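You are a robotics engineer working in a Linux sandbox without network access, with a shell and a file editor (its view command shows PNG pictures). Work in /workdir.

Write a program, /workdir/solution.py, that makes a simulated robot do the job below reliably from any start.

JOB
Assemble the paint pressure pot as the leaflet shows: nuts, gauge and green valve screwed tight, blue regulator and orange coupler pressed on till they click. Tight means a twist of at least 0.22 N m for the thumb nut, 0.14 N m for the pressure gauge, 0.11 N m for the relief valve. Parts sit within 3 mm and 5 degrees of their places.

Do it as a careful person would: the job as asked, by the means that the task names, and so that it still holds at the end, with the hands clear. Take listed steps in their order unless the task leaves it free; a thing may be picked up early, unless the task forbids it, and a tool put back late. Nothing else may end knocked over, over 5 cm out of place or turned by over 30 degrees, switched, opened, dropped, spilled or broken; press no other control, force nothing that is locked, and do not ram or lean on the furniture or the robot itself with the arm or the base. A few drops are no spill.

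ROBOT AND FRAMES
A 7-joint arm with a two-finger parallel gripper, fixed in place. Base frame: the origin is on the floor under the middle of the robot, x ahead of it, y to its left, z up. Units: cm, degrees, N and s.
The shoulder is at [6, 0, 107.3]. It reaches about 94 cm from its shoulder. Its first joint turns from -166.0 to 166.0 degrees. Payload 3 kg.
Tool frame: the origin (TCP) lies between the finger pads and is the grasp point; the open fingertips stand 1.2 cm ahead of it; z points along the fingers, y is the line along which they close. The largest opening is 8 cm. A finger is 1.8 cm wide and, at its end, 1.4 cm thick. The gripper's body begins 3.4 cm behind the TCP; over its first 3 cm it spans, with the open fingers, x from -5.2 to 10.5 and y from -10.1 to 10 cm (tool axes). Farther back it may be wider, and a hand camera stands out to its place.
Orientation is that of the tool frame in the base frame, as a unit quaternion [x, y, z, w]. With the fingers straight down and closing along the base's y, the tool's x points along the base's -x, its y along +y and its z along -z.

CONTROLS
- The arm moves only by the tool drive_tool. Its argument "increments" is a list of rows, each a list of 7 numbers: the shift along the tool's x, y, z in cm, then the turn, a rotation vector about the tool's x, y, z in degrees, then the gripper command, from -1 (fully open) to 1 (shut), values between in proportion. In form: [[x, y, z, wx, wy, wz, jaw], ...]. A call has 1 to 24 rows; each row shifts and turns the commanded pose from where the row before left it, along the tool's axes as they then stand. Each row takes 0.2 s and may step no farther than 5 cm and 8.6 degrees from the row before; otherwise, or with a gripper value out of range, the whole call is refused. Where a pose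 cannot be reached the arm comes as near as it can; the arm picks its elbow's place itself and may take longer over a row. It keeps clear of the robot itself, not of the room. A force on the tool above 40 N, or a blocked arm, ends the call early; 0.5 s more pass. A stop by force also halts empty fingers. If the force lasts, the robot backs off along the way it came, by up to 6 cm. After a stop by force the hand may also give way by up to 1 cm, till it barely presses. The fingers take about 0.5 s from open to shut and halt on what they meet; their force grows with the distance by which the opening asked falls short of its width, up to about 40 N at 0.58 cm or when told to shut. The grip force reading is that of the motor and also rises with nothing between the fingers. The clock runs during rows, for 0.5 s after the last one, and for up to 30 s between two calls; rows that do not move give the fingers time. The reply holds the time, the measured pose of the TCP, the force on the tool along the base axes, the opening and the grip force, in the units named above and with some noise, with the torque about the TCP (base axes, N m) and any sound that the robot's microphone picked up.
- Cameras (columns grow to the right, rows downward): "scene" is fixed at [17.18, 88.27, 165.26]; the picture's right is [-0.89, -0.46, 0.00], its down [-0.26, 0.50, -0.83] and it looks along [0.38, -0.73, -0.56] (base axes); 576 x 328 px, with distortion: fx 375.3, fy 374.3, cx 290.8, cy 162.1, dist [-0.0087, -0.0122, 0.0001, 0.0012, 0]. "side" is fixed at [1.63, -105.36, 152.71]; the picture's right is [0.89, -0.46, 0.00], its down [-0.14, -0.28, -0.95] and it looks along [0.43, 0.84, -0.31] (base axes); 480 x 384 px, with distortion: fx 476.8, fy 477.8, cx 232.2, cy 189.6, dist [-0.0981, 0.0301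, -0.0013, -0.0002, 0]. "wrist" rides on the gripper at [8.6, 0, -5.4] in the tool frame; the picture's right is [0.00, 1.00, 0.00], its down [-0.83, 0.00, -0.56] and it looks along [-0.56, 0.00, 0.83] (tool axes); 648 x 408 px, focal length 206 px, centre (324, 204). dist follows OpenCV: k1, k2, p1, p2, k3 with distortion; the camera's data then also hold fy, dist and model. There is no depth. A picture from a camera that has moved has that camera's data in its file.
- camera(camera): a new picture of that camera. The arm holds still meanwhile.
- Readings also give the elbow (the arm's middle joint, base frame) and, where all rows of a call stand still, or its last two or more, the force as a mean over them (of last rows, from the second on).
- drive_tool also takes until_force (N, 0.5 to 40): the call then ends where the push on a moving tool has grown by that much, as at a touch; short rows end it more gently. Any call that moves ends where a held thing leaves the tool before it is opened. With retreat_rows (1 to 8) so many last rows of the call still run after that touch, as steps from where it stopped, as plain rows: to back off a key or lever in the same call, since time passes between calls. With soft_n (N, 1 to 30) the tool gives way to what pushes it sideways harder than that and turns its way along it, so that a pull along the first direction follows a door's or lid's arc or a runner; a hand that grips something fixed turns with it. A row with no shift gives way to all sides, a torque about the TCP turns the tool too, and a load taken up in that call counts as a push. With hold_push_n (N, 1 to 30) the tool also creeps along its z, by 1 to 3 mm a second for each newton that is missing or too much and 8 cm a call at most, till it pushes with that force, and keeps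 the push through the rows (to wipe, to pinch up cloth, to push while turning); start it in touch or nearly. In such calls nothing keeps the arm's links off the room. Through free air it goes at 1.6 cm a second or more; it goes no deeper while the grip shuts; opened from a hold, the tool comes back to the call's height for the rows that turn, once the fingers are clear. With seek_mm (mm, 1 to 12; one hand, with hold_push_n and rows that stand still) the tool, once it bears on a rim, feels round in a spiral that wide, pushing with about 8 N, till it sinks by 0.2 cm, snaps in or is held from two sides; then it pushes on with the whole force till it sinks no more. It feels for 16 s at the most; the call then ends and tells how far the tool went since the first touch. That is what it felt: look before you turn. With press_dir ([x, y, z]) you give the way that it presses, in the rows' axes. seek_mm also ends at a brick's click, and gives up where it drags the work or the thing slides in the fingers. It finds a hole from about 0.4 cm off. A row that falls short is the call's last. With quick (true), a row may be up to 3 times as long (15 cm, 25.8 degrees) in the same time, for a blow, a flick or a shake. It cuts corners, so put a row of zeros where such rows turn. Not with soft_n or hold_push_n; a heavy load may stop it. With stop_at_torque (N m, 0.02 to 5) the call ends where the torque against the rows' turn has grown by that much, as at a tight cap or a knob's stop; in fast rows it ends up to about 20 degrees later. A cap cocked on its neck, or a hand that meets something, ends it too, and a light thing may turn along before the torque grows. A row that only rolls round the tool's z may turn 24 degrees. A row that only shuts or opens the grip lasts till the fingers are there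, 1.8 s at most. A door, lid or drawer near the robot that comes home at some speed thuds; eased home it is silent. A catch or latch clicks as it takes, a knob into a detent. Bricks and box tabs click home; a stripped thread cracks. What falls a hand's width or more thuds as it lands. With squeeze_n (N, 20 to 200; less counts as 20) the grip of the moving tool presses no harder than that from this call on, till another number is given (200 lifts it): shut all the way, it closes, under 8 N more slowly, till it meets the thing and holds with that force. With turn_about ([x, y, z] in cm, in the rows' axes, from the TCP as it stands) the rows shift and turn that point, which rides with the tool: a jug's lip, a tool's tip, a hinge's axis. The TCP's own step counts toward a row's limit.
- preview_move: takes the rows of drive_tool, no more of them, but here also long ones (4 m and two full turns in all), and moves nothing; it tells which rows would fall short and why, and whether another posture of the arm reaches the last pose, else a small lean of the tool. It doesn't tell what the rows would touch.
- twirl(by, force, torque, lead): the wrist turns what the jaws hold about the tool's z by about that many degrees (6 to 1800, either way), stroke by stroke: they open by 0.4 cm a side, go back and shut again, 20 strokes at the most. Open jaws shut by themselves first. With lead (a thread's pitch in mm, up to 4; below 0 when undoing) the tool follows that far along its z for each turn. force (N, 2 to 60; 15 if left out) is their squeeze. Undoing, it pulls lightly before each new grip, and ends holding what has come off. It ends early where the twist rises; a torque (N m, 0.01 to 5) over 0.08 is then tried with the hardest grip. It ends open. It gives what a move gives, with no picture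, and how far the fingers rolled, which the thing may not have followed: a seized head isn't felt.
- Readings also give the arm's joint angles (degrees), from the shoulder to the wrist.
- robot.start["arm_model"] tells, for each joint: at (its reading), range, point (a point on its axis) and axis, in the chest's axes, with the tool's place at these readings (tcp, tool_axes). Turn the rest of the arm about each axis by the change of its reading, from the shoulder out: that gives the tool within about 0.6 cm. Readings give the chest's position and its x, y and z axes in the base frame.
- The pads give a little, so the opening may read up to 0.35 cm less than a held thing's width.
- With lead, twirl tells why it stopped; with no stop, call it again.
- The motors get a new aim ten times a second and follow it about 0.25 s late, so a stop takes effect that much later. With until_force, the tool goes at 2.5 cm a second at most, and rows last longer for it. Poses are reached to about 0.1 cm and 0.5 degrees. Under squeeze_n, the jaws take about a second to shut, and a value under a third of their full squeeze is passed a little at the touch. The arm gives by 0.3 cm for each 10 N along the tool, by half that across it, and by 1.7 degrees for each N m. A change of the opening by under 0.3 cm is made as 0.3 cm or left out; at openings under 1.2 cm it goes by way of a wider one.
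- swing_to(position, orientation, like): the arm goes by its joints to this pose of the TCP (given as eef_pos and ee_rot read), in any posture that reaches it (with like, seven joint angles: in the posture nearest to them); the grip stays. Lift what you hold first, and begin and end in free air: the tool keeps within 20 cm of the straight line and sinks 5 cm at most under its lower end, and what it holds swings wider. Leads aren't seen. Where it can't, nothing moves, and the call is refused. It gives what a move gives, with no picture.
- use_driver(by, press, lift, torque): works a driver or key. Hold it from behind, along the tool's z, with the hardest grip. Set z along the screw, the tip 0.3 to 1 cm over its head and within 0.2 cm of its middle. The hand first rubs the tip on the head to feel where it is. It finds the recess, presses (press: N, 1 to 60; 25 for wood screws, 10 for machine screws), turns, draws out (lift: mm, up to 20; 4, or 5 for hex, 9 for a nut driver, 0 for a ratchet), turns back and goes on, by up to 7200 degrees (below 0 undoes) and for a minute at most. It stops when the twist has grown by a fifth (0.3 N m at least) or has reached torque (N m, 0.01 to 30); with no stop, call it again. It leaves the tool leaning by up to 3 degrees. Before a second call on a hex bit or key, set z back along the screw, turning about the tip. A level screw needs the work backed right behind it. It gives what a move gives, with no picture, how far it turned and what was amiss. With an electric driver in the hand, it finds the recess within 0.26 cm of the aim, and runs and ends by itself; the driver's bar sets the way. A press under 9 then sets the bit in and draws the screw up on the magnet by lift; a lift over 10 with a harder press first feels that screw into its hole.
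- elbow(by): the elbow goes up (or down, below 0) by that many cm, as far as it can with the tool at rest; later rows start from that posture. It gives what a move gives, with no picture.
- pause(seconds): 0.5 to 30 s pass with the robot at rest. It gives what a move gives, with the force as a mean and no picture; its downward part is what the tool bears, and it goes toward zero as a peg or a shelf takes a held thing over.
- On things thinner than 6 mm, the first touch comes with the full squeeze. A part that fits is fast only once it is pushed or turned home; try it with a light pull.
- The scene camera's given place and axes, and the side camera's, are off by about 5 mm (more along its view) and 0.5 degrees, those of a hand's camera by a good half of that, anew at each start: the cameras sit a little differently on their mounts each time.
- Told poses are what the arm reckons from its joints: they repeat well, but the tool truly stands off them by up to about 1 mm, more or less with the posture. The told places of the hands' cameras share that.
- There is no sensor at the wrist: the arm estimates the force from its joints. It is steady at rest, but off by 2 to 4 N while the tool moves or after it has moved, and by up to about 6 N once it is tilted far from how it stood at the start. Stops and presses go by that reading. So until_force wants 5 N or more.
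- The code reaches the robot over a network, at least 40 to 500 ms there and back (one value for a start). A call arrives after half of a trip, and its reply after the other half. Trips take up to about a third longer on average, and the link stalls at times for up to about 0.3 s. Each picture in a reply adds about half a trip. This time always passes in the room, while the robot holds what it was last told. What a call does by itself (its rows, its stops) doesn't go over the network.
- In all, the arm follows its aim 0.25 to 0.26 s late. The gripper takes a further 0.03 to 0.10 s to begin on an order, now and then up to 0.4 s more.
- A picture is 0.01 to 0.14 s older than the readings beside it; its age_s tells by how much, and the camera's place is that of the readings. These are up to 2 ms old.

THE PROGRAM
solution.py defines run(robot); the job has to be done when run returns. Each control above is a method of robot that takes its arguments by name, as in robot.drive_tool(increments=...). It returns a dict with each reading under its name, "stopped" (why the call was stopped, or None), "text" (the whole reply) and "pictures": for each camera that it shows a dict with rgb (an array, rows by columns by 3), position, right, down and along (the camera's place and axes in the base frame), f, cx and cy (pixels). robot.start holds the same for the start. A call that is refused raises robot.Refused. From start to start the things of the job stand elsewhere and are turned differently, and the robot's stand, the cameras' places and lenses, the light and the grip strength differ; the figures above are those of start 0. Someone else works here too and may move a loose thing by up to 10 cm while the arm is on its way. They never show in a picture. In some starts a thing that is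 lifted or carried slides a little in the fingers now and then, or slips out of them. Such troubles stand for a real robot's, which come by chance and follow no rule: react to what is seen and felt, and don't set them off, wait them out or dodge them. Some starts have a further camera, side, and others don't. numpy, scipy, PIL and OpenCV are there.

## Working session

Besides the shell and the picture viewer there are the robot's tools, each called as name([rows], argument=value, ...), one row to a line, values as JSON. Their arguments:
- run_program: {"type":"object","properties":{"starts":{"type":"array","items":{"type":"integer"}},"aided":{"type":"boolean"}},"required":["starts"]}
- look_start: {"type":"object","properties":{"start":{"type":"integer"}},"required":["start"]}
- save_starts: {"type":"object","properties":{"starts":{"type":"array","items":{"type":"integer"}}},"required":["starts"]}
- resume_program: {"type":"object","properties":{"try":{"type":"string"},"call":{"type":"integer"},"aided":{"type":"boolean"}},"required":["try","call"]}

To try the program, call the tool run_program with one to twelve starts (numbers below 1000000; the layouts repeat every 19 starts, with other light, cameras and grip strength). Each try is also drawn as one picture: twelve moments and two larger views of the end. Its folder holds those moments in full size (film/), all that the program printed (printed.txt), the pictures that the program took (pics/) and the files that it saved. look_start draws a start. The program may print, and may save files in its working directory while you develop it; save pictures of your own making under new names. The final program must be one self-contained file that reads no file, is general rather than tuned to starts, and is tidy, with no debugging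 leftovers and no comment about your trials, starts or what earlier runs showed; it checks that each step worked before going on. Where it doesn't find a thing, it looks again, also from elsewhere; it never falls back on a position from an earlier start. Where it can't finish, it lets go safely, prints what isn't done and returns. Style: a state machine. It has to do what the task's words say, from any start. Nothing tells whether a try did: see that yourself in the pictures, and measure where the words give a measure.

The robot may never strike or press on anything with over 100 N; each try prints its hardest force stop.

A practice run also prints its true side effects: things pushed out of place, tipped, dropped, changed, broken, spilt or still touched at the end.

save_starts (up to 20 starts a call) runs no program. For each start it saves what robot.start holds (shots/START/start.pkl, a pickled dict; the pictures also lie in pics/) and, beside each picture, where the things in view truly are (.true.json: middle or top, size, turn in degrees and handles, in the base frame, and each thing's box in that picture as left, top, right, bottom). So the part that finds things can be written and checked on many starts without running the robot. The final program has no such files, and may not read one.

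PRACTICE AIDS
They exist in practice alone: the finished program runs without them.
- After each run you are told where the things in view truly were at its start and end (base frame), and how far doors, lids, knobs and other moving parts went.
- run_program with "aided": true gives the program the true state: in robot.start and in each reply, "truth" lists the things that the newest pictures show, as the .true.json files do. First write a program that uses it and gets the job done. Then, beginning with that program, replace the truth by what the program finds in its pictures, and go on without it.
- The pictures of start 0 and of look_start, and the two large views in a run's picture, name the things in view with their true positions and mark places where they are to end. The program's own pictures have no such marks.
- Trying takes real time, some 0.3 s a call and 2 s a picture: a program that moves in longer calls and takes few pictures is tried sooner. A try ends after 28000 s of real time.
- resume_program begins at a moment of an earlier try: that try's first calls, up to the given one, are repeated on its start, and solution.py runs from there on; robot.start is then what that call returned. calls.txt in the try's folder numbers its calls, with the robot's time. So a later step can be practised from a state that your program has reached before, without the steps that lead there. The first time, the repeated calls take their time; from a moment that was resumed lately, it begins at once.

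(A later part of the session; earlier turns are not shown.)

```bash
cd /workdir; ls; ls dev runs; cat dev/base.py; cat solution.py | tail -120
```

```text
dev
pics
runs
shots
solution.py
start0
v
dev:
base.py
cal0.py
k0.npy
m1.py
m2.py
meas.py
mont.py

runs:
002_start1
003_start0
004_start0
005_start0
006_start0
007_start0
008_start0
009_start0
010_start0
011_start0
012_start0
013_start0
014_start0
015_start20
015_start22
015_start25
015_start27
015_start29
015_start30
015_start34
015_start36
import numpy as np, cv2, math, pickle, time
from scipy.spatial.transform import Rotation as Rot

def Rz(a): return Rot.from_euler('z', a, degrees=True).as_matrix()
def Ry(a): return Rot.from_euler('y', a, degrees=True).as_matrix()
def Rx(a): return Rot.from_euler('x', a, degrees=True).as_matrix()
DOWN = np.diag([-1.0, 1.0, -1.0])
def down(yaw, pitch=0): return Rz(yaw) @ Ry(-pitch) @ DOWN
CAM_P = np.array([8.6, 0, -5.4]); CAM_A = np.array([-0.5627, 0, 0.8266])

class Arm:
    def __init__(s, robot):
        s.r = robot; s.jaw = -1.0; s.log=[]; s.take(robot.start)
    def take(s, rep):
        s.rep = rep
        s.p = np.array(rep['eef_pos'], float); s.R = Rot.from_quat(rep['ee_rot']).as_matrix()
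        s.f = np.array(rep['contact_force']); s.gap = rep['finger_gap']
        return rep
    def rows(s, p, R, step=4.5, turn=8.0, jaw=None, p0=None, R0=None):
        p0 = s.p if p0 is None else p0; R0 = s.R if R0 is None else R0
        jaw = s.jaw if jaw is None else jaw
        rv = Rot.from_matrix(R0.T @ R).as_rotvec(degrees=True)
        n = max(1, math.ceil(np.linalg.norm(p - p0) / step), math.ceil(np.linalg.norm(rv) / turn))
        out = []; Rk = R0
        for k in range(n):
            out.append([*map(float, Rk.T @ (p - p0) / n), *map(float, rv / n), float(jaw)])
            Rk = Rk @ Rot.from_rotvec(rv / n, degrees=True).as_matrix()
        return out
    def drive(s, rows, **kw):
        for i in range(0, len(rows), 24):
            rep = s.take(s.r.drive_tool(increments=rows[i:i + 24], **kw))
            if rep['stopped']: break
        return rep
    def move(s, p, R=None, step=4.5, jaw=None, **kw):
        if jaw is not None: s.jaw = jaw
        R = s.R if R is None else R
        rep = s.drive(s.rows(np.array(p, float), R, step), **kw)
        e = s.p - p
        print('move', np.round(p,2), 'err', e.round(2), round(np.degrees(Rot.from_matrix(R.T@s.R).magnitude()),2), 'F', s.f, 'M', rep['moment'], 'gap', s.gap, rep['grip_force'], 't', rep['t'], rep['stopped'] or '', list(rep.get('pictures') or []), rep.get('sound',''))
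        return rep
    def grip(s, gap, **kw):
        s.jaw = float(np.clip(1 - gap / 4, -1, 1))
        rep = s.drive([[0,0,0,0,0,0,s.jaw]], **kw)
        print('grip', gap, '->', s.gap, rep['grip_force'], s.p, s.f, rep['t'], rep['stopped'] or '')
        return rep
    def shot(s, name, cam='wrist'):
        rep = s.r.camera(camera=cam); rep["pose"]=(s.p,s.R,s.gap)
        pickle.dump(rep, open(f'{name}.pkl', 'wb'))
        cv2.imwrite(f'{name}.png', rep['pictures'][cam]['rgb'][..., ::-1])
        return rep['pictures'][cam]
    def view(s, target, R, dist):
        return np.array(target, float) - R @ (CAM_P + CAM_A * dist)
    def tr(s, name):
        L=[t for t in s.rep.get('truth',[]) if name in t['name']]
        for t in L: print('   TRUE', t['name'], t['centre'], 'yaw', t['yaw'], 'tilt', t['tilt'], t['foot_top_z'])
        return L
    def fine(s, p, R=None, tol=0.04, n=5):
        R = s.R if R is None else R
        for i in range(n):
            s.drive(s.rows(np.array(p,float), R, 1.5))
            e = s.p - p
            if np.hypot(e[0], e[1]) < tol and abs(e[2]) < 0.1: break
        print('fine', np.round(p,2), i, e.round(2), Rot.from_matrix(s.R@R.T).as_rotvec(degrees=True).round(2), s.f)
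    def extra(s):
        std=('stopped','text','t','eef_pos','ee_rot','contact_force','moment','finger_gap','grip_force','joint angles','elbow',"joints allow a turn about the tool's z of",'chest position','chest axes','truth','pictures')
        print('   ', s.p, s.f, s.rep['moment'], s.gap, s.rep['grip_force'], s.rep['t'], s.rep['stopped'], [l for l in s.rep['text'].split('\n') if l.split(':')[0] not in std])
OFF=np.array([0.06,-0.085,-0.04])
def begin(robot):
    if 'eef_pos' not in robot.start: robot.start.update(robot.pause(seconds=0.5))
    a=Arm(robot); a.jaw=float(np.clip(1-a.gap/4,-1,1)) if a.rep['grip_force']<5 else 1.0
    return a
pot=np.array([60.5,11.5,106.8])+OFF
def ring(r,ang,z=0): return np.array([r*np.cos(np.radians(ang)),r*np.sin(np.radians(ang)),z])
def near(a,name,p):
    L=[t for t in a.rep.get('truth',[]) if name in t['name']]
    if not L: print('   none'); return None
    t=min(L,key=lambda t:np.linalg.norm(np.array(t['centre'])-p)); print('   TRUE',t['name'],t['centre'],'yaw',t['yaw'],'tilt',t['tilt'],t['foot_top_z']); return np.array(t['centre'])
import numpy as np, cv2, math, pickle, time
from scipy.spatial.transform import Rotation as Rot

def Rz(a): return Rot.from_euler('z', a, degrees=True).as_matrix()
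def Ry(a): return Rot.from_euler('y', a, degrees=True).as_matrix()
def Rx(a): return Rot.from_euler('x', a, degrees=True).as_matrix()
DOWN = np.diag([-1.0, 1.0, -1.0])
def down(yaw, pitch=0): return Rz(yaw) @ Ry(-pitch) @ DOWN
CAM_P = np.array([8.6, 0, -5.4]); CAM_A = np.array([-0.5627, 0, 0.8266])

class Arm:
    def __init__(s, robot):
        s.r = robot; s.jaw = -1.0; s.log=[]; s.take(robot.start)
    def take(s, rep):
        s.rep = rep
        s.p = np.array(rep['eef_pos'], float); s.R = Rot.from_quat(rep['ee_rot']).as_matrix()
        s.f = np.array(rep['contact_force']); s.gap = rep['finger_gap']
        return rep
    def rows(s, p, R, step=4.5, turn=8.0, jaw=None, p0=None, R0=None):
        p0 = s.p if p0 is None else p0; R0 = s.R if R0 is None else R0
        jaw = s.jaw if jaw is None else jaw
        rv = Rot.from_matrix(R0.T @ R).as_rotvec(degrees=True)
        n = max(1, math.ceil(np.linalg.norm(p - p0) / step), math.ceil(np.linalg.norm(rv) / turn))
        out = []; Rk = R0
        for k in range(n):
            out.append([*map(float, Rk.T @ (p - p0) / n), *map(float, rv / n), float(jaw)])
            Rk = Rk @ Rot.from_rotvec(rv / n, degrees=True).as_matrix()
        return out
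    def drive(s, rows, **kw):
        for i in range(0, len(rows), 24):
            rep = s.take(s.r.drive_tool(increments=rows[i:i + 24], **kw))
            if rep['stopped']: break
        return rep
    def move(s, p, R=None, step=4.5, jaw=None, **kw):
        if jaw is not None: s.jaw = jaw
        R = s.R if R is None else R
        rep = s.drive(s.rows(np.array(p, float), R, step), **kw)
        e = s.p - p
        print('move', np.round(p,2), 'err', e.round(2), round(np.degrees(Rot.from_matrix(R.T@s.R).magnitude()),2), 'F', s.f, 'M', rep['moment'], 'gap', s.gap, rep['grip_force'], 't', rep['t'], rep['stopped'] or '', list(rep.get('pictures') or []), rep.get('sound',''))
        return rep
    def grip(s, gap, **kw):
        s.jaw = float(np.clip(1 - gap / 4, -1, 1))
        rep = s.drive([[0,0,0,0,0,0,s.jaw]], **kw)
        print('grip', gap, '->', s.gap, rep['grip_force'], s.p, s.f, rep['t'], rep['stopped'] or '')
        return rep
    def shot(s, name, cam='wrist'):
        rep = s.r.camera(camera=cam); rep["pose"]=(s.p,s.R,s.gap)
        pickle.dump(rep, open(f'{name}.pkl', 'wb'))
        cv2.imwrite(f'{name}.png', rep['pictures'][cam]['rgb'][..., ::-1])
        return rep['pictures'][cam]
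    def view(s, target, R, dist):
        return np.array(target, float) - R @ (CAM_P + CAM_A * dist)
    def tr(s, name):
        L=[t for t in s.rep.get('truth',[]) if name in t['name']]
        for t in L: print('   TRUE', t['name'], t['centre'], 'yaw', t['yaw'], 'tilt', t['tilt'], t['foot_top_z'])
        return L
    def fine(s, p, R=None, tol=0.04, n=5):
        R = s.R if R is None else R
        for i in range(n):
            s.drive(s.rows(np.array(p,float), R, 1.5))
            e = s.p - p
            if np.hypot(e[0], e[1]) < tol and abs(e[2]) < 0.1: break
        print('fine', np.round(p,2), i, e.round(2), Rot.from_matrix(s.R@R.T).as_rotvec(degrees=True).round(2), s.f)
    def extra(s):
        std=('stopped','text','t','eef_pos','ee_rot','contact_force','moment','finger_gap','grip_force','joint angles','elbow',"joints allow a turn about the tool's z of",'chest position','chest axes','truth','pictures')
        print('   ', s.p, s.f, s.rep['moment'], s.gap, s.rep['grip_force'], s.rep['t'], s.rep['stopped'], [l for l in s.rep['text'].split('\n') if l.split(':')[0] not in std])
OFF=np.array([0.06,-0.085,-0.04])
def begin(robot):
    if 'eef_pos' not in robot.start: robot.start.update(robot.pause(seconds=0.5))
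    a=Arm(robot); a.jaw=float(np.clip(1-a.gap/4,-1,1)) if a.rep['grip_force']<5 else 1.0
    return a
pot=np.array([60.5,11.5,106.8])+OFF
def ring(r,ang,z=0): return np.array([r*np.cos(np.radians(ang)),r*np.sin(np.radians(ang)),z])
def near(a,name,p):
    L=[t for t in a.rep.get('truth',[]) if name in t['name']]
    if not L: print('   none'); return None
    t=min(L,key=lambda t:np.linalg.norm(np.array(t['centre'])-p)); print('   TRUE',t['name'],t['centre'],'yaw',t['yaw'],'tilt',t['tilt'],t['foot_top_z']); return np.array(t['centre'])
def reach(p,R):
    z=R[:,2]; r=np.array([p[0]-6,p[1],0]); w=p-20.7*z-[6,0,107.3]; u=w-z*(w@z); u/=np.linalg.norm(u)
    return np.linalg.norm(w-8.8*u)
def run(robot):
    a=Arm(robot); T=time.time(); print('start',T%10000)
    ref={'pot liner':(3.5,-19.5),'pot lid':(12,31.5),'pressure pot body':(0,0),'air regulator':(-8.5,-38.5)}
    t=[t for t in robot.start['truth'] if t['name'] in ref][0]; by=t['yaw']+90; B=Rz(by)
    P=np.array([*t['centre'][:2],97.6])-B@np.array([*ref[t['name']],0]); az=np.degrees(np.arctan2(P[1],P[0]-6))
    pickle.dump((P,by),open('board.pkl','wb'))
    def go(name,p,yaw,pitch=0):
        while reach(p,down(yaw,pitch))>70.5 and pitch<35: pitch+=3
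        R=down(yaw,pitch); a.drive(a.rows(p,R,step=4.9,turn=8.5))
        if name: a.shot(name)
    F=P+[0,0,9.2]
    go('c0',F+Rz(az)@[-2,0,16],az,-15)
    go('c1',F+Rz(az-70)@[1,0,11],az-70)
    go('c2',F+Rz(az)@[-3,0,8],az,20)
    go('c3',F+Rz(az+80)@[1,0,11],az+80)
    go('sl',P+B@[1,24,24],by,0)
    go('nut',P+B@[-3,29.8,7],by); go('washer',P+B@[-9,30,5.5],by); go('lid',P+B@[10,30,11],az+20,10)
    go(None,P+B@[0,20,20],by)
    go('sr',P+B@[3,-26,24],by,0)
    go('liner',P+B@[3.5,-14.2,15],by); go(None,P+B@[3,-26,19],by); go('tube',P+B@[0,-32.5,18],by); go('fit',P+B@[-8.5,-28,9],by)
    print('end',time.time()%10000,a.rep['t'])
```

```bash
cd /workdir; cat dev/meas.py dev/cal0.py dev/mont.py; ls runs/015_start20; cat runs/015_start20/printed.txt | head -50
```

```text
import numpy as np, cv2, pickle
from scipy.spatial.transform import Rotation as Rot
from scipy.optimize import least_squares
from scipy.ndimage import map_coordinates
np.set_printoptions(precision=3,suppress=True,linewidth=160)
class V:
    def __init__(s,f):
        d=pickle.load(open(f,'rb')); w=d['pictures']['wrist'] if 'pictures' in d else d; s.name=f
        s.rgb=w['rgb']; s.im=w['rgb'].astype(np.float32); s.p0=np.array(w['position'],float)
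        s.R0=Rot.from_matrix(np.array([w['right'],w['down'],w['along']]).T).as_matrix(); s.f=w['f']; s.c=np.array([w['cx'],w['cy']])
    def pose(s,k): return s.p0+s.R0@k[:3], s.R0@Rot.from_rotvec(k[3:6],degrees=True).as_matrix()
    def proj(s,X,k):
        p,R=s.pose(k); q=(X-p)@R; f=s.f*(1+(k[6] if len(k)>6 else 0))
        return q[...,:2]/q[...,2:]*f+s.c-0.5
    def ray(s,uv,k):
        p,R=s.pose(k); f=s.f*(1+(k[6] if len(k)>6 else 0)); d=R@np.r_[(np.array(uv)+0.5-s.c)/f,1]; return p,d/np.linalg.norm(d)
    def ortho(s,k,c,half,res=0.02):
        g=np.arange(-half,half,res); X=np.stack(np.broadcast_arrays(c[0]-g[:,None],c[1]-g[None,:],c[2]),-1)
        uv=s.proj(X,k).astype(np.float32); return cv2.remap(s.rgb,uv[...,0],uv[...,1],cv2.INTER_CUBIC)
def circ(c,r,t): return np.stack([c[0]+r*np.cos(t),c[1]+r*np.sin(t),c[2]+0*t],-1)
def edges(v,k,c,r,t,w,span):
    uv=v.proj(circ(c,r,t),k); tg=v.proj(circ(c,r,t+1e-3),k)-uv; n=np.stack([tg[:,1],-tg[:,0]],-1); n/=np.linalg.norm(n,axis=1)[:,None]
    o=v.proj(circ(c,r*1.01,t),k)-uv; n*=np.sign((o*n).sum(1))[:,None]
    s=np.arange(-span-1,span+1.01,0.25); P=uv[:,None]+s[None,:,None]*n[:,None]
    if w is None:
        pr=np.stack([map_coordinates(v.im[...,i],[P[...,1],P[...,0]],order=3,mode='nearest') for i in range(3)],-1); g=np.linalg.norm(pr[:,4:]-pr[:,:-4],axis=-1)
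    else:
        pr=map_coordinates(v.im@np.array(w,np.float32),[P[...,1],P[...,0]],order=3,mode='nearest'); g=-(pr[:,4:]-pr[:,:-4])
    ss=s[2:-2]; i=np.argmax(g[:,1:-1],1)+1; a=np.arange(len(t)); g0,g1,g2=g[a,i-1],g[a,i],g[a,i+1]
    d=ss[i]+0.25*np.clip(0.5*(g0-g2)/np.minimum(g0-2*g1+g2,-1e-6),-1,1)
    ok=(g1>4)&(uv[:,0]>span+2)&(uv[:,0]<645-span)&(uv[:,1]>span+2)&(uv[:,1]<370)&(g1>=g0)&(g1>=g2)
    return t[ok],(uv+d[:,None]*n)[ok],n[ok],g1[ok]
from meas import *
vs=[V(f'/workdir/runs/006_start0/pot{k}.pkl') for k in range(16)]
x=np.r_[np.zeros(7),60.5,11.5,107,9.6,5.7]
t=np.linspace(0,2*np.pi,120,endpoint=False)
def run(vs,x,free):
  for span in (7,4,2,1.5):
    E=[]
    for v in vs:
        E.append((v,0,*edges(v,x[:7],x[7:10],x[10],t,(-.3,0.2,1),span)))
        E.append((v,1,*edges(v,x[:7],x[7:10],x[11],t,(-.33,-.33,-.33),span)))
    def res(y,split=False):
        z=x.copy(); z[free]=y
        r=[((v.proj(circ(z[7:10],z[10+j],tt),z[:7])-uv)*n).sum(1) for v,j,tt,uv,n,g in E]
        return r if split else np.concatenate(r)
    s=least_squares(res,x[free],loss='cauchy',f_scale=0.3); x=x.copy(); x[free]=s.x
  return x,np.median(np.abs(s.fun))
al=[0,1,2,3,4,5,7,8,9,10,11]
x1,e=run(vs,x,al); print('all',x1,e)
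x2,e=run(vs,x1,al+[6]); print('all+f',x2,e)
for v in vs:
    y,e=run([v],x1,[7,8,9]); print(v.name[-9:],y[7:10]-x1[7:10],round(e,3))
y,e=run([vs[i] for i in (0,1,2)],x,al); print('0-2',y,e)
y,e=run(vs[5:],x,al); print('5-',y,e)
np.save('/workdir/dev/k0.npy',x1)
import sys
from PIL import Image, ImageDraw
def mont(files, out, cols=2, scale=1.0, rot=0, crop=None, label=True):
    ims=[]
    for f in files:
        im=Image.open(f).convert('RGB')
        if crop: im=im.crop(crop)
        if rot: im=im.rotate(rot,expand=True)
        if scale!=1: im=im.resize((int(im.width*scale),int(im.height*scale)),Image.BICUBIC)
        if label: ImageDraw.Draw(im).text((3,3),'/'.join(f.split('/')[-2:]),fill=(255,255,0))
        ims.append(im)
    W=max(i.width for i in ims); H=max(i.height for i in ims)
    M=Image.new('RGB',(W*min(cols,len(ims)),H*((len(ims)+cols-1)//cols)))
    for k,im in enumerate(ims): M.paste(im,((k%cols)*W,(k//cols)*H))
    M.save(out)
if __name__=='__main__':
    import argparse
    p=argparse.ArgumentParser(); p.add_argument('out'); p.add_argument('files',nargs='+'); p.add_argument('-c',type=int,default=2); p.add_argument('-s',type=float,default=1); p.add_argument('-r',type=int,default=0); p.add_argument('-k',default=None)
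    a=p.parse_args(); mont(a.files,a.out,a.c,a.s,a.r,tuple(map(int,a.k.split(','))) if a.k else None)
board.pkl
c0.pkl
c0.png
c1.pkl
c1.png
c2.pkl
c2.png
c3.pkl
c3.png
calls.txt
film
film.png
fit.pkl
fit.png
lid.pkl
lid.png
liner.pkl
liner.png
nut.pkl
nut.png
pics
printed.txt
sl.pkl
sl.png
solution.py
sr.pkl
sr.png
tube.pkl
tube.png
washer.pkl
washer.png
start 3638.0198760032654
end 3666.442522287369 30.7
```

```bash
cd /workdir; r=runs/015_start20; python3 dev/mont.py v/a.png $r/c0.png $r/c1.png $r/c2.png $r/c3.png $r/sl.png $r/sr.png $r/nut.png $r/washer.png $r/lid.png $r/liner.png $r/tube.png $r/fit.png -c 3 -r 180; for s in 20 22 25 27 29 30 34 36; do echo runs/015_start$s/sr.png; done | xargs python3 dev/mont.py v/b.png -c 3 -r 180;  for s in 20 22 25 27 29 30 34 36; do echo runs/015_start$s/sl.png; done | xargs python3 dev/mont.py v/c.png -c 3 -r 180
```

```text
(no output)
```

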